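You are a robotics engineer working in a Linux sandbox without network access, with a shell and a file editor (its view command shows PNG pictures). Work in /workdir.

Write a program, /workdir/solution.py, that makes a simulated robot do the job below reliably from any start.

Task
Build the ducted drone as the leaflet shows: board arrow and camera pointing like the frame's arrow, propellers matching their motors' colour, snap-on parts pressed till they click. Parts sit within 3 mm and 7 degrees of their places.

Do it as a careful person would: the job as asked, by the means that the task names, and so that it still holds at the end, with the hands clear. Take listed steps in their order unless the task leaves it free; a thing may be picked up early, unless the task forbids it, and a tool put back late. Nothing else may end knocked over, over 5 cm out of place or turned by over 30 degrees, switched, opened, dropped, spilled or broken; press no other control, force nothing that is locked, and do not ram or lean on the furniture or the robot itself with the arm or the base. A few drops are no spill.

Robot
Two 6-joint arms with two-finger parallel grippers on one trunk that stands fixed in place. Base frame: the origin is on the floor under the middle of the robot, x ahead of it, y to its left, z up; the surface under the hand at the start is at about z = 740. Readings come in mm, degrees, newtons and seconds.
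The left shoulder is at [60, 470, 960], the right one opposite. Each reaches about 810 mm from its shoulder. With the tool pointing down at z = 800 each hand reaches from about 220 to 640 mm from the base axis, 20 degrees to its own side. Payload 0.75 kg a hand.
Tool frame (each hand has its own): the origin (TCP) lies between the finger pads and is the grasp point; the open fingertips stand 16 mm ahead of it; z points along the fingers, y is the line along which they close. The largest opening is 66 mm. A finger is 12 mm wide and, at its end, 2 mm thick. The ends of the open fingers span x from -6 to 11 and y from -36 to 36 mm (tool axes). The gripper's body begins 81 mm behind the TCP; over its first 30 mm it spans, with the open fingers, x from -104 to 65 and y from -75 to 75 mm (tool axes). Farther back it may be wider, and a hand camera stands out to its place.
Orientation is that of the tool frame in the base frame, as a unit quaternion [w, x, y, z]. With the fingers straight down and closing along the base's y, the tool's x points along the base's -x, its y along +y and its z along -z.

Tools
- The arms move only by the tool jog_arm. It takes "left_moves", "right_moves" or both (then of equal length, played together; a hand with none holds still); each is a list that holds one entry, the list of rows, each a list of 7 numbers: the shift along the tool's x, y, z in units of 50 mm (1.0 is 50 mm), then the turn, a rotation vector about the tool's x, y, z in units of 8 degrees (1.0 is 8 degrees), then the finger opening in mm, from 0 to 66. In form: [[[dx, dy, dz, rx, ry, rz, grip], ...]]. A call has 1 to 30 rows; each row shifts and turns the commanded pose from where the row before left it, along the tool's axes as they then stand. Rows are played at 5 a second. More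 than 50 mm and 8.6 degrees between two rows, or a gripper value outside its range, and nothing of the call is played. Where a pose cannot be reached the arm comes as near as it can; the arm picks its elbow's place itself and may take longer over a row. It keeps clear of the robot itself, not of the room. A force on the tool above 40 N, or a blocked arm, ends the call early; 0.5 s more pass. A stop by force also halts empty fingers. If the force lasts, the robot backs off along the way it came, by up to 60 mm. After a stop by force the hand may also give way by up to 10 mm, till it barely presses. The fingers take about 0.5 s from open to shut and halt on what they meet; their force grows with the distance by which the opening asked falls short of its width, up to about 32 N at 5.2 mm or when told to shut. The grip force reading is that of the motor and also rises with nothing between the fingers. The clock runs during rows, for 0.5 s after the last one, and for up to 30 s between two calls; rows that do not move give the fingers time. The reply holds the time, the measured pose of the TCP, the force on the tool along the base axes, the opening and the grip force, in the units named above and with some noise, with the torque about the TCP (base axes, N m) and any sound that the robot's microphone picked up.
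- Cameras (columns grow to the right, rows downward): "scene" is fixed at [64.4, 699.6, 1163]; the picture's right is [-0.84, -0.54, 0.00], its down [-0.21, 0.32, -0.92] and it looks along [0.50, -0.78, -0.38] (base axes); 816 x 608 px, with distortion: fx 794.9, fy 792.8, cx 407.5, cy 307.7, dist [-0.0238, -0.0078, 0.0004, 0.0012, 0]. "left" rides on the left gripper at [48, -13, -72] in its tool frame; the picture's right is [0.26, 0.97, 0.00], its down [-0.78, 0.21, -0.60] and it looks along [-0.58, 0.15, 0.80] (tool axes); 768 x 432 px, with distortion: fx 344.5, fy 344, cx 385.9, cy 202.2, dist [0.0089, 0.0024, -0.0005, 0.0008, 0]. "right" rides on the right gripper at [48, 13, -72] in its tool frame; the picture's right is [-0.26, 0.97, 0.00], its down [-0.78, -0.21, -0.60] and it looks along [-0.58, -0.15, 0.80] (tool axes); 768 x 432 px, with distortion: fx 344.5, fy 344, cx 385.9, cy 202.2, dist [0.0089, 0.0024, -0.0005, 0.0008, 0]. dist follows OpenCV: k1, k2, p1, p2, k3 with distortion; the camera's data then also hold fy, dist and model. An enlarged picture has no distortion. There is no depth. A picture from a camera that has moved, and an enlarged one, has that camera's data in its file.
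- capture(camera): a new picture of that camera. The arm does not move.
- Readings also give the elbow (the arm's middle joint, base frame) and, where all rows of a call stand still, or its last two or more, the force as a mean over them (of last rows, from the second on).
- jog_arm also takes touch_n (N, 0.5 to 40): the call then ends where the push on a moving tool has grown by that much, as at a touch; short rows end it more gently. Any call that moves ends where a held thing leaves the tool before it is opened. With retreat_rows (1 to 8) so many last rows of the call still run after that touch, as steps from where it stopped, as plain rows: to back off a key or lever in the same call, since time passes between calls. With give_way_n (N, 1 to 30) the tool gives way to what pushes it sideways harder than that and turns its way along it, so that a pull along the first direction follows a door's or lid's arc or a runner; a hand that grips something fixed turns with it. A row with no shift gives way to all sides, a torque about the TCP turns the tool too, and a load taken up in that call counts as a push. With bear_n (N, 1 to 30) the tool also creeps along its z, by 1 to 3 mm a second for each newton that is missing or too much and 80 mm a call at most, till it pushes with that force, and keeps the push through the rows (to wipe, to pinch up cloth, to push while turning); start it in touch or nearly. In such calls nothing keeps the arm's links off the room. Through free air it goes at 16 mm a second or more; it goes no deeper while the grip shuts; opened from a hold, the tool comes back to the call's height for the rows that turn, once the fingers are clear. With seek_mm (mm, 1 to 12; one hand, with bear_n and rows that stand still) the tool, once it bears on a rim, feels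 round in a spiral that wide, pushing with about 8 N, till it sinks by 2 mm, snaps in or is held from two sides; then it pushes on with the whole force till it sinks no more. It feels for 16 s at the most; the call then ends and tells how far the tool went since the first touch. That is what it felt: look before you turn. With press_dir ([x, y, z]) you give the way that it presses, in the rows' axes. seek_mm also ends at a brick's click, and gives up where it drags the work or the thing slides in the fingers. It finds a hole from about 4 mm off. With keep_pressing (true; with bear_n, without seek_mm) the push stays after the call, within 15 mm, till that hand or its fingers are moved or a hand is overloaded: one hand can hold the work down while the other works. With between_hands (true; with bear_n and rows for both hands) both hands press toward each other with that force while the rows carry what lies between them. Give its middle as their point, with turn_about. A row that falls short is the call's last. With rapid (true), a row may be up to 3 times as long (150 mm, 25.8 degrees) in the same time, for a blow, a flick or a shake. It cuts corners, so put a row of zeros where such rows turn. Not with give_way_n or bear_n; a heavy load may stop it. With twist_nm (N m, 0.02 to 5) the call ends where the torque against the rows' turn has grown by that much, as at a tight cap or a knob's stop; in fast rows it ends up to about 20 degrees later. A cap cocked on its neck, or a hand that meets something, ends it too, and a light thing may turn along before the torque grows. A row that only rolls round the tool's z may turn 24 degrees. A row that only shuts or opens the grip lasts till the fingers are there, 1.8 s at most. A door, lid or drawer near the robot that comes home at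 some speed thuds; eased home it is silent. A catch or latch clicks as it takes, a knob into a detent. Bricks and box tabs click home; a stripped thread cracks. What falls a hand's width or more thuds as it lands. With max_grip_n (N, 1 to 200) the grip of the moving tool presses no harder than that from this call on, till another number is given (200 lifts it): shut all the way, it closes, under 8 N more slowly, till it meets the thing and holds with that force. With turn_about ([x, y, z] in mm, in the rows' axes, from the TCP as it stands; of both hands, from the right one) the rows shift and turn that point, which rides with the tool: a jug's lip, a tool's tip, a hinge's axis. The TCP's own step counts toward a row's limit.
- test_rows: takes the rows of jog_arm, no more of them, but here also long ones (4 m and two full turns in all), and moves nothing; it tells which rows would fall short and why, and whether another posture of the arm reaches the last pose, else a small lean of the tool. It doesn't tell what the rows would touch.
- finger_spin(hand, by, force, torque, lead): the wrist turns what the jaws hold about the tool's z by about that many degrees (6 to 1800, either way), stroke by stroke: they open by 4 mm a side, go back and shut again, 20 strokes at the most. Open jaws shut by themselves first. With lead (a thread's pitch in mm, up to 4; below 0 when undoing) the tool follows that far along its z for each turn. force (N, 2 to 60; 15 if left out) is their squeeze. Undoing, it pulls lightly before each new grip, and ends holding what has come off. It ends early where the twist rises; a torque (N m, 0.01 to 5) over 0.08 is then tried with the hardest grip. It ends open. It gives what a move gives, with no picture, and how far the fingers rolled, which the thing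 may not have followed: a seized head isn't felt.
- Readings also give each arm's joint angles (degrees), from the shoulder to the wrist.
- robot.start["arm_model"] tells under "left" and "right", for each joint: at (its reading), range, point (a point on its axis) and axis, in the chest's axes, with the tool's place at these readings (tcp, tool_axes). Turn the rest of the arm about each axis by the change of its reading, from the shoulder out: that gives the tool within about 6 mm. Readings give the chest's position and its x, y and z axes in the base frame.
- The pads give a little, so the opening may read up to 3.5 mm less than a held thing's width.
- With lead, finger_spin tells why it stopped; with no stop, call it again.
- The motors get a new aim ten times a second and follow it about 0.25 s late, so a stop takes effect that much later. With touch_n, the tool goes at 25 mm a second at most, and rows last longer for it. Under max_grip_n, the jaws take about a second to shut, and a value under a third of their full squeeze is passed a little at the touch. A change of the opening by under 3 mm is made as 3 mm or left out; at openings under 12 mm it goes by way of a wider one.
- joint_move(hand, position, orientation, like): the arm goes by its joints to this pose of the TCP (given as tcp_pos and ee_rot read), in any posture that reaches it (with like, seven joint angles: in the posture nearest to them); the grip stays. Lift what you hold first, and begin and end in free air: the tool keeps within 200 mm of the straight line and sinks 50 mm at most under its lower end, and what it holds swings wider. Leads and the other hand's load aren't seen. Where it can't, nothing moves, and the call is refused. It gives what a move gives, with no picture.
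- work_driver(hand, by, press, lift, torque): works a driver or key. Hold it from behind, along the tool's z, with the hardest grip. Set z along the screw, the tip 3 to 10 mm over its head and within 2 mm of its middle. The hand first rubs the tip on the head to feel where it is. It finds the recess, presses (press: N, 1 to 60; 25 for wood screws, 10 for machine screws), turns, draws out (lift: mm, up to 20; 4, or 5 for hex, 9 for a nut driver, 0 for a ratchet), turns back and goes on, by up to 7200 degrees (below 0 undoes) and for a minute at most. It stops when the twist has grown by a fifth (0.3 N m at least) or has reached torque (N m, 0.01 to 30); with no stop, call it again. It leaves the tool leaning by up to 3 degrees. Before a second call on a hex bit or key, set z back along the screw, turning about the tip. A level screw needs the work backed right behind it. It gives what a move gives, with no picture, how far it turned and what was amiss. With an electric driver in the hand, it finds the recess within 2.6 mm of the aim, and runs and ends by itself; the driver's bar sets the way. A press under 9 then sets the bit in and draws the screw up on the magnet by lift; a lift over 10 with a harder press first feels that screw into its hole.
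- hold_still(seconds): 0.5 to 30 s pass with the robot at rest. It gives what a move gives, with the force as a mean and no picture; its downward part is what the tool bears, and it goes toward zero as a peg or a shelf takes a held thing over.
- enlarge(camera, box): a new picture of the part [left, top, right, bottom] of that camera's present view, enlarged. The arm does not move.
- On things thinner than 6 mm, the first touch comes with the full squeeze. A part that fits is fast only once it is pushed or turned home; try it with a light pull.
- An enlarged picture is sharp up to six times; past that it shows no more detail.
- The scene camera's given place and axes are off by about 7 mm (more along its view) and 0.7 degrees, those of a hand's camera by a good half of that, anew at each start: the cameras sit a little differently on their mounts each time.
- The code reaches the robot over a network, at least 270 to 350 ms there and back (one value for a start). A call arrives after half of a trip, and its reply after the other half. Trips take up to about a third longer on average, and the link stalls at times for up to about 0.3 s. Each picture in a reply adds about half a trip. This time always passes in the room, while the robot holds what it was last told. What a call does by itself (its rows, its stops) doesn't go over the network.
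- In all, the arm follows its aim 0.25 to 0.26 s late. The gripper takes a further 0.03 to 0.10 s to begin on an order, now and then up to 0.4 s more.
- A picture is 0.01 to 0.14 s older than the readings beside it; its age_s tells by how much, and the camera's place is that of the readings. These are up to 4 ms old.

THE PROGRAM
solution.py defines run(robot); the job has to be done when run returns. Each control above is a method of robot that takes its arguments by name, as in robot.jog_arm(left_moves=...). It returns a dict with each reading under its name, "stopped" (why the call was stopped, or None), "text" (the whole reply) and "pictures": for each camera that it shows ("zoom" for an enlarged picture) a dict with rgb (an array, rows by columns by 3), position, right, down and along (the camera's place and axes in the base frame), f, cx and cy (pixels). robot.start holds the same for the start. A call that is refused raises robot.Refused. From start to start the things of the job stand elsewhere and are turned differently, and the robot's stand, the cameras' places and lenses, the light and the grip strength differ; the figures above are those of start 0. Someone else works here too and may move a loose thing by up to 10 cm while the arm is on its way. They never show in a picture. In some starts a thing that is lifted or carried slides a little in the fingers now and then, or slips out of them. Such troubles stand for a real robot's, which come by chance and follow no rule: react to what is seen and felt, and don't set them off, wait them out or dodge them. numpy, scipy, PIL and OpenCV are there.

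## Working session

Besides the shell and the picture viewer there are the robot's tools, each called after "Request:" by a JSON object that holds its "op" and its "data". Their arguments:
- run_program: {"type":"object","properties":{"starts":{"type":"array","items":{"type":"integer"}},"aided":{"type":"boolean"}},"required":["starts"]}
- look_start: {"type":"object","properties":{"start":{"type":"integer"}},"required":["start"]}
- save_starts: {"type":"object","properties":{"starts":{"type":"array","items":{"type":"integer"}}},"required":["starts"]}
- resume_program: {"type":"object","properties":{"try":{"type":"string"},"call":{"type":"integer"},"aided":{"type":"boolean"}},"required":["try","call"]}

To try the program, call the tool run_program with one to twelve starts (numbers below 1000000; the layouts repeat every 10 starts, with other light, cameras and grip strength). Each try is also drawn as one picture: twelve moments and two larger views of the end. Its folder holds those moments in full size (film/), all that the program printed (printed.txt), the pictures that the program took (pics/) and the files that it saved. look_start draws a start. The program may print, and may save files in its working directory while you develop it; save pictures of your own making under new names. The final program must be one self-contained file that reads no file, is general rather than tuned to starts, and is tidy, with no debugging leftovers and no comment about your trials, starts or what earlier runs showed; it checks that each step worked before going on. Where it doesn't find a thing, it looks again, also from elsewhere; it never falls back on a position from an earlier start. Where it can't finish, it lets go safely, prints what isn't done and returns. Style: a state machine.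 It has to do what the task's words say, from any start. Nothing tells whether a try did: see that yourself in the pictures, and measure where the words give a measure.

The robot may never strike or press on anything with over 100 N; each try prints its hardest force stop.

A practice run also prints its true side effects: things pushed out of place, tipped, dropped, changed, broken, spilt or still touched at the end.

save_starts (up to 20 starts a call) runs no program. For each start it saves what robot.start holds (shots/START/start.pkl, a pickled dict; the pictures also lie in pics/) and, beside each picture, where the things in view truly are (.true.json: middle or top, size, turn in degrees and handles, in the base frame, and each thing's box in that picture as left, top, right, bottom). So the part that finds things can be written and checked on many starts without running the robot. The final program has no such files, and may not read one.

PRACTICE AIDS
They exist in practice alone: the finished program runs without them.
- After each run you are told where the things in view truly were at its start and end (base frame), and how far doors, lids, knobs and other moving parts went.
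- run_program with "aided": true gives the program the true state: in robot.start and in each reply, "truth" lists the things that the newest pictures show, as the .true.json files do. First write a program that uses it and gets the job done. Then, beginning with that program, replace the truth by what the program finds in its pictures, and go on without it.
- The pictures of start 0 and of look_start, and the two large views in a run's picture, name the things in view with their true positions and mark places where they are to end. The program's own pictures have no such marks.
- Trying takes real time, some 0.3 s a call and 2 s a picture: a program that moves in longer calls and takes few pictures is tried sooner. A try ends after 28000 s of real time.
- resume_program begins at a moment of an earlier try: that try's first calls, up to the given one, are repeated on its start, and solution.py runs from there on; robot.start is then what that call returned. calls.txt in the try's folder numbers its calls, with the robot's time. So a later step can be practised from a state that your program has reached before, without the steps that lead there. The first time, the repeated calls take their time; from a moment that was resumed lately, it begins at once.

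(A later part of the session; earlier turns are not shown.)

```bash
cd /workdir; ls; wc -l src/*.py; ls dev; ls runs | tail -20
```

```text
dev
lay.py
mont.py
pics
runs
shots
solution.py
src
start0
    98 src/a_geometry.py
    81 src/b_shape.py
   150 src/c_models.py
   264 src/d_vision.py
    54 src/e_belief.py
   155 src/f_arm.py
   232 src/g_parts.py
    92 src/h_hand.py
   342 src/i_bench.py
   163 src/j_plan.py
   530 src/k_job.py
  2161 total
an1.py
an2.py
an3.pkl
an3.py
an4.py
brief.py
build.py
cal0.pkl
det0.py
drops.py
ed.py
exp_common.py
fing0.py
fr.py
fr2.py
fr3.py
fr4.py
fr5.py
fr6.py
held.py
hunt.py
init0.py
items.py
jt.py
jt2.py
jt3.py
kin0.py
lay2.py
lib.py
m.py
models_v0.py
mv.py
mvs.py
pk2m.py
plansim.py
qs.py
rel.py
st.py
tints.py
tints2.py
tune.py
tune2.py
x_cal.py
x_drop.py
x_exp.py
x_fric.py
x_fric2.py
x_fric3.py
x_log.py
017_start13
017_start14
017_start15
017_start16
017_start17
018_start10
018_start14
018_start15
018_start16
019_start2
019_start3
019_start5
019_start7
020_start10
020_start11
020_start20
020_start21
020_start26
020_start29
021_start21
```

```bash
cd /workdir; cat src/k_job.py
```

```text
# ---------------------------------------------------------------- moving with care

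def hand_cloud(bench, hand):
    """The gripper and what it carries, in the tool's axes."""
    load = [carry(inverse(hand.pose()), cloud[::4]) for cloud in clouds(bench.load(hand))]
    return np.concatenate([GRIPPER_CLOUD, spread_apart(FINGER_CLOUDS, hand.opening),
                           spread_apart(KNUCKLE_CLOUDS, hand.opening), *load])


def ground(bench, hand):
    """The relief of what a hand does not carry."""
    return Relief(clouds(part for part in bench.parts if part not in bench.load(hand)), 12)


def travel(bench, hand, goal, clearance=10.0, rest=3):
    """Go up, over everything that lies in between and down to a pose."""
    load, relief, body = bench.load(hand), ground(bench, hand), hand_cloud(bench, hand)
    start, end = hand.pose(), goal
    route = [start] + hand.route(start, end, 15)
    needed = np.array([T[2, 3] + clearance - relief.clearance(carry(T, body), 0) for T in route])
    height = max(needed.max(), min(start[2, 3], end[2, 3]))
    corners = [shifted(T, UP * max(0, height - T[2, 3])) for T in (start, end)]
    commands = [hand.command_for(hand.reading_for(T), 1) for T in corners]
    if corners[0][2, 3] > start[2, 3] + 2:
        checked(hand.climb(UP * (corners[0][2, 3] - start[2, 3]), 10 if load else 20))
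    if not hand.command_known:
        hand.anchor(commands[0])
    poses = hand.route(hand.command, commands[1], 22 if load else 35)
    poses += poses[-1:] + hand.route(commands[1], hand.command_for(hand.reading_for(end), -1), 15)
    checked(hand.play(poses, rest))


def viewpoint(bench, hand, point, distance, rolls, flat=0.0):
    """A free pose from which a hand sees a point between its fingertips, or None. flat turns the view toward level."""
    eye, relief, body = hand.mount[:3, 3], ground(bench, hand), hand_cloud(bench, hand)
    outward = turn(UP * hand.bearing(point)) @ -SIDEWAYS
    for extra, lean, roll in itertools.product((0, 40), (0, 12, 24, -12, 36, -24, -36), rolls):
        sight = eye + (distance + extra) * unit(FINGERTIPS - eye)
        T = hand.posed(point, roll, outward * lean * DEG) @ pose(rotation=turn(-SIDEWAYS * flat)) @ pose(-sight)
        cloud = carry(T, body)
        if (tool_lean(T) < 40 * DEG and hand.reaches(T, 2) and cloud[:, 0].min() > ROBOT_FRONT + 10
                and relief.clearance(cloud, CLUTTER) > 15):
            return T
    return None


# ---------------------------------------------------------------- choosing what to do next

HANDOVER = np.array([320.0, 0.0])  # both hands reach this point with upright fingers
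SITE = np.array([410.0, -175.0])  # the right hand reaches all of a drone that stands about here


class Errand:
    """One part to be taken by a hand and put on a seat, or on the table at a pose."""

    def __init__(self, hand, part, grip, seat=None, spot=None):
        self.hand, self.part, self.grip, self.seat, self.spot = hand, part, grip, seat, spot
        self.tries = 0


class Planner:
    """Knows the leaflet and the building site, and gives the next errand."""

    def __init__(self, bench):
        self.bench, self.left, self.right = bench, bench.left, bench.right
        self.frame = next(part for part in bench.lost if part.kind is FRAME)
        self.seats, self.site = leaflet(), None

    def open_seats(self):
        return [seat for seat in self.seats if seat.part is None]

    def loose(self):
        fitted = [seat.part for seat in self.seats]
        return [part for part in self.bench.parts if part not in fitted and part is not self.frame]

    def on_frame(self, part):
        return inverse(self.frame.pose()) @ part.pose()

    def in_the_way(self, site):
        """The loose parts that have tumbled, or that stand on the ground of the finished drone."""
        discs = carry(site, [(0, 0, 0)] + [(x, y, 0) for (x, y), _ in MOTORS])
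        return [part for part in self.loose() if not part.standing
                or norm((discs - part.middle())[:, :2]).min() < DUCT.radius + part.kind.size + 12]

    def choose_site(self):
        def cost(site):
            return 60 * len(self.in_the_way(site)) + norm(site[:2, 3] - SITE)

        spots = SITE + np.mgrid[-40:81:10, -80:41:10].reshape(2, -1).T
        spots = spots[(self.right.distance(spots) < 478) & (norm(spots - HANDOVER) > 190)]
        return min((FRAME.standing(*spot, self.right.bearing(spot) + np.pi) for spot in spots), key=cost)

    def frame_placed(self):
        """Whether the frame stands where the right hand can do all that is left."""
        T = self.frame.pose()
        tools = [T @ seat.place @ level(0, 0, 0, seat.swing(seat.grips[0].tool)[0]) @ seat.grips[0].tool
                 for seat in self.open_seats()]
        return (self.frame.standing and norm(T[:2, 3] - HANDOVER) > 170 and norm(T[:2, 3] - SITE) < 130
                and abs(wrap(yaw_of(T) - self.right.bearing(T[:3, 3]) - np.pi)) < 35 * DEG
                and all(self.right.reaches(shifted(tool, z * UP), 0.6) for tool in tools for z in (0, 60))
                and all(carry(tool, GRIPPER_CLOUD)[:, 0].min() > ROBOT_FRONT + 10 for tool in tools))

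    def next_errand(self):
        placed = self.frame_placed()
        if placed:
            self.site = self.frame.pose()
        elif self.site is None or self.bench.held_by(self.frame) or norm(self.site[:2, 3] - self.frame.place()[:2]) < 5:
            self.site = self.choose_site()
        blocking, errand = self.in_the_way(self.site), None
        step = [seat for seat in self.open_seats() if seat.step == self.open_seats()[0].step]
        if placed and len(blocking) < 2:
            errand = self.fitting(blocking or self.loose(), step)
        if not placed and not blocking:
            errand = self.delivery(self.frame)
        parts = blocking or ([part for part in self.loose() if part.kind is step[0].kind] if placed else [self.frame])
        return errand or self.relay(parts) or self.clearing(parts)

    def fitting(self, parts, seats):
        """An errand that brings one of some parts to the first seat of a step, or to one that it lies on already."""
        for part in sorted(parts, key=lambda part: norm(part.place()[:2] - HANDOVER)):
            own = [seat for seat in seats if seat.kind is part.kind]
            near = [seat for seat in own if seat.miss(self.on_frame(part))[0] < 8]
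            errand = self.delivery(part, (near or own)[0]) if own else None
            if errand:
                return errand
        return None

    def last_grip(self, room, place, seat):
        """A grip with which the right hand can take a part from a place to its seat, or the frame to the site."""
        if seat:
            return next(room.grips(self.right, place, seat.grips), None)
        return next((grip for grip in itertools.islice(room.grips(self.right, place), 12)
                     if room.allows(self.right, self.site @ grip.tool, grip)), None)

    def delivery(self, part, seat=None):
        grip = self.last_grip(Room(self.bench, part), part.pose(), seat)
        return grip and Errand(self.right, part, grip, seat, None if seat else self.site)

    def relay(self, parts, keep_out=()):
        """An errand that brings one of these parts to a free spot, if possible one from which it can be delivered."""
        options = sorted(itertools.product((self.left, self.right), parts),
                         key=lambda option: option[0].distance(option[1].place()))
        for hand, part in options:
            room = Room(self.bench, part)
            for grip in itertools.islice(room.grips(hand, part.pose()), 4):
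                spot = self.spot_for(hand, room, grip, grip.held, keep_out)
                if spot is not None:
                    return Errand(hand, part, grip, spot=spot)
        return None

    def clearing(self, parts):
        """An errand that takes a neighbour away from one of these parts."""
        def gaps(other):
            return [norm((other.place() - part.place())[:2]) - other.kind.radius - part.kind.radius
                    for part in parts if part is not other] or [np.inf]

        keep_out = [(part.place(), part.kind.radius + 35) for part in parts]
        for other in sorted(self.loose(), key=lambda other: min(gaps(other))):
            errand = self.relay([other], keep_out) if min(gaps(other)) < 45 else None
            if errand:
                return errand
        return None

    def spot_for(self, hand, room, grip, held, keep_out=()):
        """Where to put a part that sits so in a hand: standing if the hand can lean enough, else as upright as it can."""
        part, kind = room.part, room.part.kind
        seat = next((seat for seat in self.seats if seat.kind is kind), None)
        if seat:
            keep_out = [*keep_out, (self.site[:3, 3], DRONE_RADIUS - 10)] + [(HANDOVER, 45)] * (hand is self.right)
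        others = [other for other in self.bench.parts if other is not part and other.holder is not part]
        spots = free_spots(others, kind.size + 18, keep_out)
        if part.standing:
            spots = spots[(self.right.distance(spots) < 555) & (self.right.distance(spots) > 300)]
            aim, leans = HANDOVER if hand is self.left else part.place()[:2], [STEEPEST]
        else:
            spots = spots[(hand.distance(spots) < 520) & (hand.distance(spots) > 330)]
            aim, leans = part.place()[:2], np.array([52, 45, 38, 30, 15]) * DEG
        spots = spots[np.argsort(norm(spots - aim))]
        spots = spots[:40] if part.standing else spots[:240:6]
        fingers = inverse(held)[:3, 2]
        for lean, spot in itertools.product(leans, spots):
            tilt = turn(unit(np.cross(fingers, -UP)) * max(tool_lean(inverse(held)) - lean, 0))
            now = yaw_of(part.pose() @ pose(rotation=tilt.T)) + hand.bearing(spot) - hand.bearing(part.place())
            sideways = hand.bearing(spot) + np.pi / 2 - np.arctan2(fingers[1], fingers[0])
            yaws = now + np.array([0, 30, -30, 60, -60, 90, -90]) * DEG
            if not part.standing and norm(fingers[:2]) > 0.3:
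                yaws = sideways + np.array([0, 180, 30, 150, -30, -150]) * DEG
            for yaw in yaws:
                place = kind.resting(*spot, turn(UP * yaw) @ tilt)
                if (room.allows(hand, place @ inverse(held), grip, 1.5)
                        and (not part.standing or self.last_grip(room, place, seat))):
                    return place
        return None


# ---------------------------------------------------------------- the job

class Job:
    """The state machine. Each state is a method that does one thing, checks it and returns the next state."""

    PATIENCE = 130  # errands and setbacks, after which the job is given up

    def __init__(self, robot):
        self.bench, self.refused = Bench(robot), robot.Refused
        self.plan, self.left, self.right = Planner(self.bench), self.bench.left, self.bench.right
        self.frame, self.errand, self.active = self.plan.frame, None, None
        self.lookouts, self.suspicion, self.calibrated = [], None, False
        self.effort, self.fruitless, self.inspections = 0, 0, 0

    def run(self, state=None):
        state = state or self.calibrate
        while state:
            try:
                state = state()
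            except (Trouble, self.refused, np.linalg.LinAlgError) as trouble:
                print("Setback:", trouble)
                self.effort += 1
                state = self.recover if self.effort < self.PATIENCE + 10 else None
        missing = [seat.kind.name for seat in self.plan.open_seats()]
        print("Not done: " + ", ".join(missing) if missing else "The drone is built.")

    def park(self, hand):
        travel(self.bench, hand, hand.posed(np.array([330, hand.shoulder[1] * 0.85, TABLE + 170])), rest=0)

    def use(self, hand):
        """Only one hand at a time is over the work."""
        if self.active not in (None, hand):
            self.park(self.active)
        self.active = hand
        return hand

    def look_from(self, hand, point, distance, rolls, flat=0.0):
        """Bring a hand to where it sees a point. False if there is no such place."""
        if not self.bench.held_by(hand):
            hand.opening = OPEN
        T = viewpoint(self.bench, hand, point, distance, rolls, flat)
        if T is not None:
            travel(self.bench, self.use(hand), T)
        return T is not None

    # -- finding the parts

    def calibrate(self):
        for hand in (self.left, self.right):
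            for height, roll in ((200, 0), (230, 25), (170, -25)):
                hand.anchor(hand.posed(np.array([330, hand.shoulder[1] * 0.85, TABLE + height]), roll * DEG))
                hand.grip(OPEN)
                if hand.calibrate():
                    break
            else:
                raise Trouble("the fingers were not recognised")
        self.calibrated = True
        return self.search

    def search(self):
        """List the places to look at: first where the missing parts were last, then all the bench, twice."""
        places = [part.last_place for part in self.bench.lost if part.last_place is not None]
        grid = [(470, y) for y in (-400, -260, -120, 60, 200)] + [(630, y) for y in (200, 60, -260, -400)]
        grid += [(350, y) for y in (-400, -260, -120, 60, 200)]
        self.lookouts = [(place, 230, roll) for roll in (0, 70, -70) for place in places]
        self.lookouts += [(np.array([x, y, TABLE]), 270, roll) for roll in (0, 45) for x, y in grid]
        return self.survey

    def survey(self):
        if not self.bench.lost:
            self.fruitless = 0
            return self.choose
        if not self.lookouts:
            self.fruitless += 1
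            print("Not found:", ", ".join(part.kind.name for part in self.bench.lost))
            return self.search if self.fruitless < 2 else self.give_up
        point, distance, roll = self.lookouts.pop(0)
        for part in self.bench.lost:
            part.fallen |= roll != 0
        rolls = (roll + 30 * self.fruitless + np.array([0, 25, -25])) * DEG
        hand = self.left if point[1] > 10 else self.right
        if self.look_from(hand, point, distance, rolls):
            self.suspicion = self.bench.discover(hand)
        return self.confirm if self.suspicion else self.survey

    def confirm(self):
        """Look from a second side at what may be a fallen part."""
        hand, (part, suspects), self.suspicion = self.active, self.suspicion, None
        roll = hand.attitude(hand.pose())[0]
        rolls = roll - np.sign(roll + 1e-9) * np.array([80, 55, -55, 30]) * DEG
        self.look_from(hand, carry(suspects[0][1], part.kind.middle), 200, rolls)
        self.bench.confirm(hand, part, suspects)
        return self.survey

    def miss(self, part, fallen=False):
        """A part is not where it should be."""
        self.bench.lose(part, fallen or not part.standing)
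        return self.search

    def orient(self):
        """Look along a part to tell its front from its back."""
        hand, part = self.errand.hand, self.errand.part
        for swing, flat in ((0, 20), (30, 20), (-30, 20), (0, 0), (90, 10), (180, 10)):
            roll = wrap(hand.bearing(part.place()) - yaw_of(part.pose()), np.pi) + swing * DEG
            if not self.look_from(hand, part.middle(), 160 + 0.5 * part.kind.radius, [wrap(roll)], flat * DEG):
                continue
            if not self.bench.observe(hand, part, wide=True):
                return self.miss(part)
            self.bench.orient(hand, part)
            if part.oriented:
                return self.choose
        return self.miss(part, fallen=True)

    def choose(self):
        if self.bench.held_by(self.left) + self.bench.held_by(self.right):
            return self.put_away
        for seat, part in itertools.product(self.plan.open_seats(), self.plan.loose()):
            if seat.clicked and part.kind is seat.kind and seat.holds(self.plan.on_frame(part)):
                seat.take(part, self.frame)
        if not self.plan.open_seats():
            return self.inspect
        self.effort += 1
        if self.effort >= self.PATIENCE:
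            return self.give_up
        self.errand = self.plan.next_errand()
        if self.errand is None:
            self.bench.squeeze += 1
            return self.choose if self.bench.squeeze <= 4 else self.give_up
        part = self.errand.part
        return self.orient if not part.oriented and (part.standing or self.errand.seat) else self.approach

    # -- taking a part

    def way_to_grip(self):
        return grasping(self.errand.hand, self.errand.part.pose(), self.errand.grip)

    def approach(self):
        hand, part, grip = self.use(self.errand.hand), self.errand.part, self.errand.grip
        hand.opening = OPEN if part.standing else min(grip.opening + 20, OPEN)
        travel(self.bench, hand, self.way_to_grip().tool(APPROACH))
        self.way_to_grip().line_up(APPROACH)
        if not self.bench.observe(hand, part, wide=True):
            part.failed_grips.append(grip)
            return self.miss(part)
        return self.grasp if Room(self.bench, part).allows(hand, part.pose() @ grip.tool, grip, 0) else self.choose

    def grasp(self):
        hand, part, grip, seat = self.errand.hand, self.errand.part, self.errand.grip, self.errand.seat
        hand.opening = grip.opening
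        part.failed_grips.append(grip)
        self.way_to_grip().line_up(34)
        self.way_to_grip().glide(26)
        if not self.bench.observe(hand, part):
            raise Trouble(f"the {part.kind.name} was lost from sight")
        for _ in range(3):
            if self.way_to_grip().glide(12)[1] < 2.5:
                break
            self.way_to_grip().line_up(28)
        far, aside = self.way_to_grip().glide(0)
        if far > 2.5 or aside > 2.5:
            raise Trouble(f"the fingers did not get down round the {part.kind.name}")
        checked(hand.grip(0))
        if not grip.width - 4.5 < hand.width < grip.width + 2:
            raise Trouble(f"the {part.kind.name} was missed")
        part.failed_grips.clear()
        seated = seat and seat.holds(self.plan.on_frame(part))
        part.attach(hand, grip.held, spread((1.2, 0.3, 1.2), (2, 3, 3)))
        hand.sounds.clear()
        return self.press if seated else self.carry

    # -- carrying it

    def feels_load(self):
        return self.errand.hand.width > self.errand.grip.width - 4.5

    def look_at_load(self):
        hand, part = self.errand.hand, self.errand.part
        part.doubt(0.4, 1)
        if not self.feels_load() or not self.bench.observe(hand, part):
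            raise Trouble(f"the {part.kind.name} is not seen in the hand")

    def look_at_frame(self, doubt=0.3, without=None):
        self.frame.doubt(doubt, 0.7 * doubt)
        if not self.bench.observe(self.right, self.frame, without):
            self.bench.lose(self.frame)
            raise Trouble("the frame is not where it was")

    def way_down(self):
        """The way of the part in the hand to its seat or its spot."""
        hand, part, seat = self.errand.hand, self.errand.part, self.errand.seat
        if not seat:
            return Way(hand, self.errand.spot, part.local(), entry=1)
        swing, _ = seat.swing(inverse(part.local()))
        return Way(hand, self.frame.pose() @ seat.place @ level(0, 0, 0, swing), part.local(), entry=seat.engage)

    def fits_down(self):
        """Whether the hand can follow the part down, as that now sits in it."""
        return Room(self.bench, self.errand.part).allows(self.errand.hand, self.way_down().tool(3), self.errand.grip, 0)

    def carry(self):
        way = self.way_down()
        self.errand.tries += 1
        if self.errand.tries > 8 or not self.fits_down():
            return self.put_away
        travel(self.bench, way.hand, way.tool(way.entry + 30))
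        way.line_up(way.entry + 30)
        self.look_at_load()
        if not self.fits_down():
            return self.put_away
        return self.align if self.errand.seat else self.set_down

    def put_away(self):
        """Take the part in the hand to any free spot, to be gripped afresh."""
        hand, part, grip = self.use(self.errand.hand), self.errand.part, self.errand.grip
        spot = self.plan.spot_for(hand, Room(self.bench, part), grip, part.local())
        if spot is None:
            spot = part.kind.resting(*self.plan.site[:2, 3] + (0, -200), part.pose()[:3, :3])
        self.errand = Errand(hand, part, grip, spot=spot)
        travel(self.bench, hand, self.way_down().tool(30))
        return self.set_down

    # -- putting it down

    def let_go(self, holder):
        hand, part = self.errand.hand, self.errand.part
        place = part.pose()
        hand.grip(self.errand.grip.opening)
        self.bench.squeeze = 0
        if holder is not None:
            part.attach(holder, inverse(holder.pose()) @ place, spread(1.5, 2))
        elif lean_of(place) < 8 * DEG:
            part.stand(place)
        else:
            part.attach(None, place, spread(10, 10))
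        checked(hand.climb(-APPROACH * hand.pose()[:3, 2]))
        hand.grip(OPEN)

    def set_down(self):
        hand, part = self.errand.hand, self.errand.part
        self.way_down().line_up(14)
        self.way_down().glide(-1)
        self.let_go(None)
        if not part.standing or not self.bench.observe(hand, part, wide=True):
            self.bench.lose(part, fallen=True)
        return self.search

    def align(self):
        seat = self.errand.seat
        self.look_at_frame()
        self.way_down().line_up(seat.engage + 24)
        self.way_down().glide(seat.engage + 13)
        self.look_at_load()
        self.look_at_frame()
        far, aside = self.way_down().glide(seat.engage + 2)
        if far > seat.engage + 4 or aside > 0.9 + 0.1 * self.errand.tries:
            return self.carry
        far, _ = self.way_down().glide(-3, guided=seat.engage - 2)
        return self.press if far < seat.engage - 2 or self.right.clicked() else self.carry

    def press(self):
        hand, seat, part = self.right, self.errand.seat, self.errand.part
        for _ in range(0 if seat.kind is BOARD else 7):
            if hand.clicked() or norm(hand.reply["right_force"]) > 34 or hand.bear(4, part.local()):
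                break
        seat.presses += 1
        hand.play(hand.route(hand.command, hand.command_for(hand.read, 0), 8), 2)
        if not hand.clicked():
            self.look_at_load()
            if self.way_down().standing()[0] > 2.5:
                return self.carry
        self.let_go(self.frame)
        return self.check

    def check(self):
        seat, part = self.errand.seat, self.errand.part
        seat.clicked = self.right.clicked() if self.right.sounds else seat.clicked
        self.look_at_frame(1.5, without=part)
        if not self.bench.observe(self.right, part):
            return self.miss(part)
        print("   seated", part.kind.name, seat.clicked, gap(part.local(), seat.place) / [1, 1, 1, DEG, DEG, DEG])
        if seat.holds(part.local()) and (seat.clicked or seat.kind is BOARD or seat.presses > 2):
            seat.take(part, self.frame)
        else:
            part.attach(None, part.pose(), spread(2, 2))
            part.oriented = not part.kind.lookalikes
        return self.choose

    # -- setbacks and the end

    def recover(self):
        """Keep what is still in the hand; else free the fingers and draw back."""
        if not self.calibrated or self.active is None:
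            return self.search if self.calibrated else self.calibrate
        hand = self.active
        for part in self.bench.held_by(hand):
            if self.feels_load() and "left the tool" not in (hand.reply["stopped"] or ""):
                seen = self.bench.observe(hand, part)
                if seen or hand.width > 4:
                    checked(hand.climb(25 * UP))
                    return self.search if self.bench.lost else self.carry if seen else self.put_away
            self.bench.lose(part, fallen=True)
        if hand.opening < hand.width + 5:
            hand.grip(hand.width + 10)
        checked(hand.climb(-APPROACH * hand.pose()[:3, 2]))
        return self.search

    def inspect(self):
        """See, from one side or another, that every part still sits on its seat. The board is hidden."""
        unseen = [seat for seat in self.plan.seats if seat.kind is not BOARD]
        self.inspections += 1
        for roll in (0, 80, -80, 140):
            if not unseen or not self.look_from(self.right, self.frame.place() + 25 * UP, 230, [roll * DEG]):
                continue
            self.look_at_frame(2)
            for seat in list(unseen):
                seat.part.doubt(1.5, 3)
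                if self.bench.observe(self.right, seat.part) and seat.holds(seat.part.local()):
                    unseen.remove(seat)
                seat.take(seat.part, self.frame)
        for seat in unseen if self.inspections < 3 else ():
            self.bench.lose(seat.part, fallen=True)
            seat.part = None
        return self.search if self.bench.lost else self.finish

    def give_up(self):
        return self.put_away if self.active and self.bench.held_by(self.active) else self.finish

    def finish(self):
        if self.active:
            self.park(self.active)
        return None


def run(robot):
    Job(robot).run()
```

```bash
cd /workdir; cat src/f_arm.py src/g_parts.py src/h_hand.py
```

```text
# ---------------------------------------------------------------- the arms

DOWN = np.diag([-1.0, 1.0, -1.0])
SIDEWAYS = np.array([0.0, 1.0, 0.0])
OPEN = 66.0
JOINTS = [0, 1, 3, 4, 5, 6]  # the entries of a reading that belong to real joints
COMFORT = np.array([(-100, 100), (-30, 69.5), (22, 150), (-80, 80), (12, 120), (-172, 172)])  # degrees
STIFFNESS = np.array([100, 265, 227, 20, 37, 20]) * 1e3  # N mm per radian


def reported_pose(reply, side):
    w, x, y, z = reply[side + "_ee_rot"]
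    return pose(reply[side + "_tcp_pos"], Rotation.from_quat([x, y, z, w]).as_matrix())


class Arm:
    """One arm in terms of its own readings: kinematics, the commanded pose and plain moves."""

    def __init__(self, robot, side):
        self.robot, self.side = robot, side
        start, model = robot.start, robot.start["arm_model"][side]
        chest = pose(start["chest position"], np.transpose(start["chest axes"]))
        self.shoulder, elbow, wrist = carry(chest, np.array(model["point"])[[1, 3, 5]])
        upper = elbow - self.shoulder
        self.upper, self.fore, self.palm = norm(upper), norm(wrist - elbow), norm(carry(chest, model["tcp"]) - wrist)
        self.crook = np.arctan2(upper[:2] @ unit((wrist - self.shoulder)[:2]), upper[2]) - model["at"][1] * DEG
        self.limits = np.clip(np.array(model["range"])[JOINTS], COMFORT[:, :1], COMFORT[:, 1:]) * DEG
        self.sounds = []
        self.hear(start)
        self.command, self.opening, self.command_known = self.read, OPEN, False

    def listen(self, reply):
        for line in reply.get("text", "").splitlines():
            if line.startswith("heard"):
                self.sounds += [word for word in re.findall("[a-z]+", line) if word in ("snap", "pop")]

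    def hear(self, reply):
        self.reply, self.width = reply, reply[self.side + "_grip_width"]
        self.listen(reply)
        self.take_reading(reported_pose(reply, self.side))

    def clicked(self):
        """Whether a part has snapped on since the sounds were last cleared, and not popped off again."""
        return self.sounds[-1:] == ["snap"]

    def take_reading(self, T):
        self.read, self.joints = T, self.solve(T)

    def forward(self, q):
        waist = turn(UP * q[0])
        forearm = waist @ turn(SIDEWAYS * (q[1] + q[2]))
        R = forearm @ turn(UP * q[3]) @ turn(SIDEWAYS * q[4]) @ turn(UP * q[5])
        elbow = self.shoulder + self.upper * waist @ turn(SIDEWAYS * (q[1] + self.crook))[:, 2]
        return pose(elbow + self.fore * forearm[:, 2] + self.palm * R[:, 2], R)

    def solve(self, T):
        """The joint angles for a pose, elbow up. Out of reach, the arm is straight."""
        span = T[:3, 3] - self.palm * T[:3, 2] - self.shoulder
        length = np.clip(norm(span), 50, self.upper + self.fore - 0.1)
        slope = np.arctan2(norm(span[:2]), span[2])
        upper = slope - np.arccos((self.upper ** 2 + length ** 2 - self.fore ** 2) / (2 * self.upper * length))
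        fore = slope + np.arccos((self.fore ** 2 + length ** 2 - self.upper ** 2) / (2 * self.fore * length))
        waist = np.arctan2(span[1], span[0])
        R = (turn(UP * waist) @ turn(SIDEWAYS * fore)).T @ T[:3, :3]
        return np.array([waist, upper - self.crook, fore - upper + self.crook,
                         np.arctan2(R[1, 2], R[0, 2]), lean_of(R), np.arctan2(R[2, 1], -R[2, 0])])

    def comfortable(self, q, margin=0.0):
        slack = np.array([3, 2, 6, 5, 3, 6]) * DEG * margin
        return bool((q > self.limits[:, 0] + slack).all() and (q < self.limits[:, 1] - slack).all())

    def bearing(self, point):
        return np.arctan2(point[1] - self.shoulder[1], point[0] - self.shoulder[0])

    def distance(self, point):
        return norm(point[..., :2] - self.shoulder[:2])

    def posed(self, point, roll=0.0, lean=(0, 0, 0)):
        """The tool at a point, pointing down but for a lean. At roll 0 its camera is on the shoulder's side."""
        return pose(point, turn(lean) @ turn(UP * (self.bearing(point) - roll)) @ DOWN)

    def attitude(self, T):
        """The roll and the lean of a pose."""
        lean = aligning(-UP, T[:3, 2])
        return wrap(self.bearing(T[:3, 3]) - yaw_of(lean.T @ T[:3, :3] @ DOWN)), turn_vector(lean)

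    def route(self, start, end, stride):
        """Poses from start to end, rolling the way round that the wrist allows."""
        first, last = (np.hstack([T[:3, 3], *self.attitude(T)]) for T in (start, end))
        change = last - first
        swing = abs(change[3]) + norm(change[4:]) + abs(self.bearing(last) - self.bearing(first))
        count = int(max(norm(change[:3]) / stride, swing / (7.5 * DEG))) + 1
        return [self.posed(s[:3], s[3], s[4:]) for s in first + np.outer(np.arange(1, count + 1) / count, change)]

    @staticmethod
    def leads(q):
        """By how much each joint's command must differ from it before it starts to move back, and on."""
        back = np.array([-0.1, -1.0, -0.55, -0.15, -0.2, -0.15]) * DEG
        on = np.array([0.1, -0.15, -0.3, 0.15, 0.0, 0.15]) * DEG
        back[1], on[1] = back[1] - 0.022 * max(q[1], 0), on[1] - 0.01 * max(q[1], 0)
        return back, on

    def command_for(self, T, heading):
        """The command under which the readings come to T after a climb (1) or a descent (-1), or rest there (0)."""
        q = self.solve(T)
        back, on = self.leads(q)
        lead = (back + on) / 2
        lead[1] += heading * (back[1] - on[1]) / 2
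        return self.forward(q + lead)

    def play(self, poses, rest=0, **options):
        """Send the command through these poses. Gives the reason if the call was stopped."""
        path = [self.command]
        for T in poses:
            last, step = path[-1], gap(T, path[-1])
            count = int(max(norm(step[:3]) / 45, norm(step[3:]) / (8 * DEG))) + 1
            path += [nudged(last, step * (k + 1) / count) for k in range(count)]
        path = path[1:] + path[-1:] * rest
        for first in range(0, len(path), 30):
            rows = []
            for T in path[first:first + 30]:
                step = inverse(self.command) @ T
                rows.append(np.r_[step[:3, 3] / 50, turn_vector(step[:3, :3]) / (8 * DEG), self.opening].tolist())
                self.command = T
            self.hear(self.robot.jog_arm(**{self.side + "_moves": [rows]}, **options))
            if self.reply["stopped"] or "out of reach" in self.reply["text"]:
                self.command, self.command_known = self.read, False
                return self.reply["stopped"] or "out of reach"
        return None

    def slope(self, probe):
        """How a pose that rides on the tool moves with each joint."""
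        here = self.forward(self.joints) @ probe
        return np.transpose([gap(self.forward(self.joints + step) @ probe, here) for step in np.eye(6) * 1e-5]) / 1e-5

    def bear(self, force, probe):
        """Push straight down on what the tool rests on with so many newtons more."""
        q = self.solve(self.command) - self.slope(probe)[2] * force / STIFFNESS
        return self.play(self.route(self.command, self.forward(q), 4), rest=2)

    def climb(self, shift, stride=10):
        """Take up the shoulder's slack, then move the tool by a shift."""
        poses = [self.read] + self.route(self.read, shifted(self.read, shift), stride)
        poses = [self.command_for(T, 1) for T in poses]
        return self.play(self.route(self.command, poses[0], 20) + poses[1:])

    def anchor(self, T):
        """Go to a pose near by through the joints, after which the command is known again."""
        x, y, z, w = Rotation.from_matrix(T[:3, :3]).as_quat().tolist()
        self.hear(self.robot.joint_move(hand=self.side, position=T[:3, 3].tolist(), orientation=[w, x, y, z]))
        self.command, self.command_known = T, True

    def grip(self, opening, **options):
        self.opening = float(np.clip(opening, 0, OPEN))
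        return self.play([], 4, **options)
# ---------------------------------------------------------------- the parts and how to hold them

FINGERTIPS = np.array([3.65, 0.0, 16.0])  # the middle of the fingers' ends in the tool's axes
TIP_HALF_WIDTH = 5.0
LEANS = (0, 8, 15, 22, 28, 33, 38, 42)  # degrees


class Grip:
    """The tool's pose in a part's axes, and the part's pose in the tool once the fingers have shut."""

    def __init__(self, tool, width, opening, cost, fitting=False, held=None):
        self.tool, self.width, self.opening, self.cost, self.fitting = tool, width, opening, cost, fitting
        self.held = inverse(tool) if held is None else held


def pinches(height, width, yaws, cost=0.0, fitting=False, leans=LEANS, room=12):
    """Grips across a part's middle with the fingers' lowest corner at a height, upright or leaning either way."""
    grips = []
    for yaw in yaws:
        for lean in sorted({sign * lean for lean in leans for sign in (-1, 1)}):
            side = 1 if lean >= 0 else -1
            corner = FINGERTIPS + (side * TIP_HALF_WIDTH, 0, 0)
            place = pose((-side * TIP_HALF_WIDTH * max(0, 1 - abs(lean) / 35), 0, height),
                         turn(-SIDEWAYS * lean * DEG) @ DOWN)
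            tool = level(0, 0, 0, yaw * DEG) @ place @ pose(-corner)
            grips.append(Grip(tool, width, width + room, cost, fitting and lean == 0))
    return grips


def wall_grips():
    """Grips of a duct's wall from above. Leaning fingers tip the duct up about that wall as they shut."""
    grips = []
    for yaw in range(0, 360, 15):
        for side in (-1, 1):
            wall = level(0, 0, 0, yaw * DEG) @ pose((0, -side * 41.8, 19), DOWN)
            behind = pose(6 * UP - FINGERTIPS)
            for lean in LEANS[:6]:
                tool = wall @ pose(rotation=turn((-side * lean * DEG, 0, 0))) @ behind
                grips.append(Grip(tool, 1.6, 20, 2 + (lean / 15) ** 2, held=inverse(wall @ behind)))
    return grips


def all_round(site, width, depths, cost=6.0, room=12):
    """Grips along the y axis of a pose on a part, from every side, with the fingertips so far past its origin."""
    return [Grip(site @ pose(rotation=turn(SIDEWAYS * pitch * DEG)) @ flip @ pose(depth * UP - FINGERTIPS),
                 width, min(width + room, OPEN), cost - 0.2 * depth)
            for pitch in np.arange(0, 360, 7.5) for flip in (np.eye(4), FLIP) for depth in depths]


def sites(x, y, z, yaws):
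    """Poses at a point of a part that is turned through some angles, each with a level y axis."""
    return [level(0, 0, 0, yaw * DEG) @ pose((x, y, z)) for yaw in yaws]


def upright_site(x, z):
    return pose((x, 0, z), aligning(SIDEWAYS, UP))


def frame_grips():
    grips = pinches(-1.2, 47.5, (0, 180)) + pinches(4.8, 37.7, (90, 270), cost=1)
    for (x, y), _ in MOTORS:
        grips += all_round(level(x, y, 16, np.arctan2(y, x) + np.pi / 2), 17.2, (3,), cost=12)
    return grips


def board_grips():
    grips = pinches(3.2, 16.2, (0, 180), fitting=True) + all_round(pose((0, 0, 8)), 16.2, (1, 3))
    return grips + [grip for site in sites(0, 0, 1, (0, 90)) for grip in all_round(site, 34, (2, 5), cost=7)]


def canopy_grips():
    grips = pinches(11, 43, (0, 180), fitting=True, room=16) + all_round(pose((0, 0, 13)), 43, (-6, 0, 4))
    return grips + all_round(level(5.8, 0, 12.7, np.pi / 2), 54.3, (0, 3), cost=8)


def duct_grips():
    grips = pinches(2.2, 27.1, (0, 90, 180, 270), fitting=True, leans=(0,), room=10) + wall_grips()
    walls = sites(0, 41.8, 20, range(0, 360, 20)) + sites(0, 41.8, 6, range(0, 360, 30))
    return grips + [grip for site in walls for grip in all_round(site, 3, (0, 4), room=16)]


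def propeller_grips():
    grips = pinches(5.7, 12.9, (90, 270), fitting=True) + pinches(5.7, 12.9, (72, 108, 252, 288), cost=0.7)
    grips += pinches(6.3, 12.9, range(0, 360, 15), cost=4, leans=LEANS[2:])
    grips += [grip for site in sites(0, 0, 10, range(0, 180, 15)) for grip in all_round(site, 12.9, (0, 2))]
    grips += [grip for site in sites(0, 0, 5, (60, 90, 120)) for grip in all_round(site, 12.9, (1, 3), cost=7)]
    blades = [level(0, side * y, 4.2, np.pi / 2) for y in (15, 22, 28, 34) for side in (-1, 1)]
    grips += [grip for site in blades for grip in all_round(site, 11.3, (2, 3.5), cost=11, room=8)]
    return grips + all_round(upright_site(0, 8), 16, (2,), cost=9)


def battery_grips():
    grips = pinches(7.5, 18.5, (0, 180), fitting=True) + all_round(level(0, 0, 9, np.pi / 2), 57.7, (0, 3))
    for x in (0, -18, 18):
        for site in (pose((x, 0, 9)), upright_site(x, 9)):
            grips += all_round(site, 18.3, (-2, 2), cost=6 + abs(x) / 9)
    return grips


def antenna_grips():
    grips = pinches(32.5, 16, range(0, 360, 15), fitting=True, room=18)
    for z, width, cost in ((38, 16, 6), (6, 14, 8)):
        for site in sites(0, 0, z, range(0, 180, 15)):
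            grips += all_round(site, width, (1.5, 3.5), cost, room=14)
    return grips + all_round(upright_site(0, 22.8), 45.5, (2,), cost=12)


class Kind:
    """A sort of part. It looks the same every period degrees and shows its paint at about paint_height.

    Let go with a lean of up to steady degrees, it comes to stand.
    """

    def __init__(self, name, shape, count, period, paint, paint_height, grips, steady, feet=0.0, lookalikes=()):
        self.name, self.shape, self.count, self.period = name, shape, count, period * DEG
        self.paint, self.paint_height, self.grips, self.steady = paint, paint_height, grips, steady * DEG
        self.feet, self.lookalikes, self.cloud = feet, lookalikes, shape.cloud(1.5)
        self.radius, self.top = norm(shape.points[:, :2]).max(), shape.points[:, 2].max()
        self.size, self.middle = max(self.radius, self.top / 2), UP * self.top / 2

    def standing(self, x, y, yaw):
        return level(x, y, TABLE + self.feet, yaw)

    def resting(self, x, y, rotation):
        """Its pose where it touches the table in an attitude."""
        return pose((x, y, TABLE + self.feet - (self.shape.points @ rotation[2]).min()), rotation)

    def alike(self, A, B, within=4.0):
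        """Whether two poses of it come to much the same."""
        step = inverse(A) @ B
        swing = abs(wrap(yaw_of(step), self.period)) if self.period and self is not DUCT else 0
        return norm(carry(step, self.middle) - self.middle) < within and max(lean_of(step), swing) < 15 * DEG

    def yaws(self, stride):
        """Turns about its own axis that move its rim by about stride mm from one to the next."""
        count = round(self.period / min(30 * DEG, stride / self.radius))
        return np.linspace(0, self.period, max(1, count), endpoint=False)

    def attitudes(self):
        """Rotations in which it might lie after a fall. The wide frame cannot tip far."""
        leans = [0, 15] if self.radius > 80 else np.linspace(0, 180, 9 if self.period else 13)
        return [turn(UP * bearing) @ turn(SIDEWAYS * lean * DEG) @ turn(UP * (yaw - bearing))
                for lean in leans for yaw in self.yaws(14)
                for bearing in np.linspace(0, 2 * np.pi, max(1, round(2 * max(len(leans) - 2, 7) * np.sin(lean * DEG))), False)]


FRAME = Kind("frame", frame_shape(), 1, 360, "black", 5, frame_grips(), 30, feet=3.0, lookalikes=(90, 180, 270))
BOARD = Kind("flight board", board_shape(), 1, 360, "blue", 5, board_grips(), 35, lookalikes=(90, 180, 270))
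CANOPY = Kind("canopy", canopy_shape(), 1, 360, "yellow", 18, canopy_grips(), 28, lookalikes=(180,))
DUCT = Kind("duct", duct_shape(), 4, 90, "white", 24, duct_grips(), 40)
PROPELLERS = {colour: Kind(colour + " propeller", propeller_shape(colour), 2, 180, colour, 5, propeller_grips(), 15)
              for colour in ("orange", "green")}
BATTERY = Kind("battery", battery_shape(), 1, 180, "black", 12, battery_grips(), 22)
ANTENNA = Kind("antenna", antenna_shape(), 1, 0, "red", 39, antenna_grips(), 0)
KINDS = [FRAME, DUCT, BOARD, CANOPY, BATTERY, *PROPELLERS.values(), ANTENNA]


class Seat:
    """A place on the frame. Its part is free above engage mm, and is held with the tool turned by tool_yaw."""

    def __init__(self, step, kind, x, y, z, engage, tool_yaw=180):
        self.step, self.kind, self.place, self.engage, self.tool_yaw = step, kind, pose((x, y, z)), engage, tool_yaw * DEG
        self.grips = [grip for grip in kind.grips if grip.fitting and abs(self.swing(grip.tool)[1]) < 0.01]
        self.part, self.clicked, self.presses = None, False, 0

    def swing(self, tool):
        """For a tool's pose in the part's axes: the turn of the part on its seat, and what that leaves of tool_yaw."""
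        wanted = wrap(self.tool_yaw - yaw_of(tool @ pose(rotation=DOWN)))
        rest = wrap(wanted, self.kind.period) if self.kind.period else 0.0
        return wanted - rest, rest

    def miss(self, T):
        """How far a pose on the frame is from this place: sideways and upward in mm, and turned in degrees."""
        swing = yaw_of(T) - wrap(yaw_of(T), self.kind.period) if self.kind.period else yaw_of(T)
        step = gap(T, self.place @ level(0, 0, 0, swing))
        return norm(step[:2]), step[2], norm(step[3:]) / DEG

    def holds(self, T):
        aside, above, angle = self.miss(T)
        return aside < 2.2 and above < 2.2 and angle < 5

    def take(self, part, frame):
        yaw = yaw_of(inverse(frame.pose()) @ part.pose())
        self.part = part
        part.attach(frame, self.place @ level(0, 0, 0, yaw), spread(0.1, 0.3))


def leaflet():
    """The seats in the order of the leaflet's steps."""
    return [Seat(2, BOARD, 0, 0, 10, 6.5), Seat(3, CANOPY, 0, 0, 4, 8),
            *[Seat(4, DUCT, x, y, 4, 17) for (x, y), _ in MOTORS],
            *[Seat(5, PROPELLERS[colour], x, y, 21, 8, 90) for (x, y), colour in MOTORS],
            Seat(6, BATTERY, 0, 0, 28, 5), Seat(7, ANTENNA, -49, 0, 4, 9.5)]


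class Part:
    """A part whose pose is believed relative to its holder: the table (None), a hand or the frame."""

    def __init__(self, kind, belief):
        self.kind, self.belief, self.holder, self.anchor, self.standing = kind, belief, None, np.eye(4), False
        self.oriented, self.last_place, self.fallen, self.failed_grips = not kind.lookalikes, None, False, []

    def attach(self, holder, anchor, covariance):
        self.holder, self.anchor, self.standing = holder, anchor, False
        self.belief.reset(self, covariance)

    def stand(self, T, shift=25, angle=10):
        """Put the part upright on the table under a pose, with this much doubt about its place and turn."""
        self.attach(None, self.kind.standing(T[0, 3], T[1, 3], yaw_of(T)),
                    spread((shift, shift, 0.3), (0.15, 0.15, angle)))
        self.standing = True

    def doubt(self, shift, angle):
        """Allow for the part's having moved by about so many mm and degrees, in the ways that it can."""
        if self.standing:
            self.belief.loosen(self, spread((shift, shift, 0), (0, 0, angle)))
        elif isinstance(self.holder, Arm):
            self.belief.loosen(self, spread((shift, shift / 8, shift), (angle / 3, angle, angle / 3)))
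        else:
            self.belief.loosen(self, spread((shift, shift, shift / 2), (angle / 2, angle / 2, angle)))

    def local(self):
        return nudged(self.anchor, self.belief[self])

    def pose(self):
        return self.local() if self.holder is None else self.holder.pose() @ self.local()

    def place(self):
        return self.pose()[:3, 3]

    def middle(self):
        return carry(self.pose(), self.kind.middle)
# ---------------------------------------------------------------- the hands

FINGERS = {side: finger_shape(side) for side in (-1, 1)}
KNUCKLES = {side: knuckle_shape(side) for side in (-1, 1)}
FINGER_CLOUDS = {side: FINGERS[side].cloud(3.5) for side in (-1, 1)}
KNUCKLE_CLOUDS = {side: KNUCKLES[side].cloud(9) for side in (-1, 1)}
GRIPPER_CLOUD = gripper_shape().cloud(9)
PLAY = spread(0.25, 0.08)  # what the joints' offsets leave unexplained of the tool's pose


def spread_apart(clouds, opening):
    return np.concatenate([clouds[side] + side * opening / 2 * SIDEWAYS for side in (-1, 1)])


def finger_gap(points, opening):
    """How near points in the tool's axes come to the fingers' ends."""
    folded = np.c_[points[:, 0], np.abs(points[:, 1]) - opening / 2, points[:, 2]]
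    return FINGERS[1].outside(folded[points[:, 2] > -30]).min(initial=99.0)


class Hand(Arm):
    """An arm with its camera. It learns from its pictures where the tool truly is."""

    def __init__(self, robot, side, belief):
        super().__init__(robot, side)
        self.belief, self.gains = belief, np.ones(3)
        self.lens = View(robot.start["pictures"][side])
        self.mount, self.last_seen_from = inverse(self.read) @ self.lens.read, self.read
        belief.reset((self, "joints"), np.diag((np.array([0.8, 0.5, 0.5, 2, 2, 2]) * DEG) ** 2))
        belief.reset((self, "play"), PLAY)
        belief.reset((self, "mount"), spread(4, 0.4))

    def pose(self):
        return nudged(self.forward(self.joints + self.belief[self, "joints"]), self.belief[self, "play"])

    def camera_in_tool(self):
        return nudged(self.mount, self.belief[self, "mount"])

    def camera(self):
        return self.pose() @ self.camera_in_tool()

    def reading_for(self, T):
        """What the readings say when the tool truly stands at T."""
        return self.forward(self.solve(T) - self.belief[self, "joints"])

    def reaches(self, T, margin=0.0):
        return self.comfortable(self.solve(T) - self.belief[self, "joints"], margin)

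    def fingers(self, shapes):
        return [(shapes[side], pose(side * self.width / 2 * SIDEWAYS)) for side in (-1, 1)]

    def fingers_in_view(self):
        tool = inverse(self.camera_in_tool())
        return [(shape, tool @ T) for shape, T in self.fingers(FINGERS) + self.fingers(KNUCKLES)]

    def picture(self, points=None, border=6.0):
        """A picture of everything, or enlarged round some points with a border in mm."""
        size = np.array([self.lens.width, self.lens.height])
        low, high = np.zeros(2), size
        if points is not None:
            seen = carry(inverse(self.camera()), points)
            pixels = np.clip(self.lens.project(seen), 0, size)
            wanted = np.ptp(pixels, axis=0) + 2 * border * self.lens.f / max(seen[:, 2].mean(), 50)
            half = size / 2 * np.clip((wanted / size).max(), 0.22, 1)
            middle = np.clip((pixels.min(0) + pixels.max(0)) / 2, half, size - half)
            low, high = middle - half, middle + half
        reply = self.robot.enlarge(camera=self.side, box=np.r_[low, high].round().astype(int).tolist())
        self.listen(reply)
        view = View(reply["pictures"]["zoom"], self.gains)
        self.take_reading(view.read @ inverse(self.mount))
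        moved = gap(self.read, self.last_seen_from)
        keep = np.exp(-norm(moved[:3]) / 120 - norm(moved[3:]) / (45 * DEG) - 0.02)
        self.belief.loosen((self, "play"), PLAY * (1 - keep ** 2), keep)
        self.last_seen_from = self.read
        return view

    def calibrate(self):
        """Find the white balance, and where the camera sits from how it sees the open fingers."""
        view = self.picture()
        gains = balance(view.rgb)
        view.rgb *= np.float32(gains)
        self.gains = self.gains * gains
        guess, slope, before = self.belief.predict(lambda: inverse(self.camera_in_tool()))
        before = before + spread(0.2, 0.12)
        found = guess
        for reaches in ((40, 24), (16, 8), (4,)):
            knuckles = [(shape, found @ T) for shape, T in self.fingers(KNUCKLES)]
            fit = Fit(view, self.fingers(FINGERS), guess, before, knuckles, view.read[2, :3], reaches, found)
            found = fit.pose
        if fit.quality > 0.6:
            self.belief.absorb(slope, gap(found, guess), before, fit.covariance)
        return fit.quality > 0.6
```

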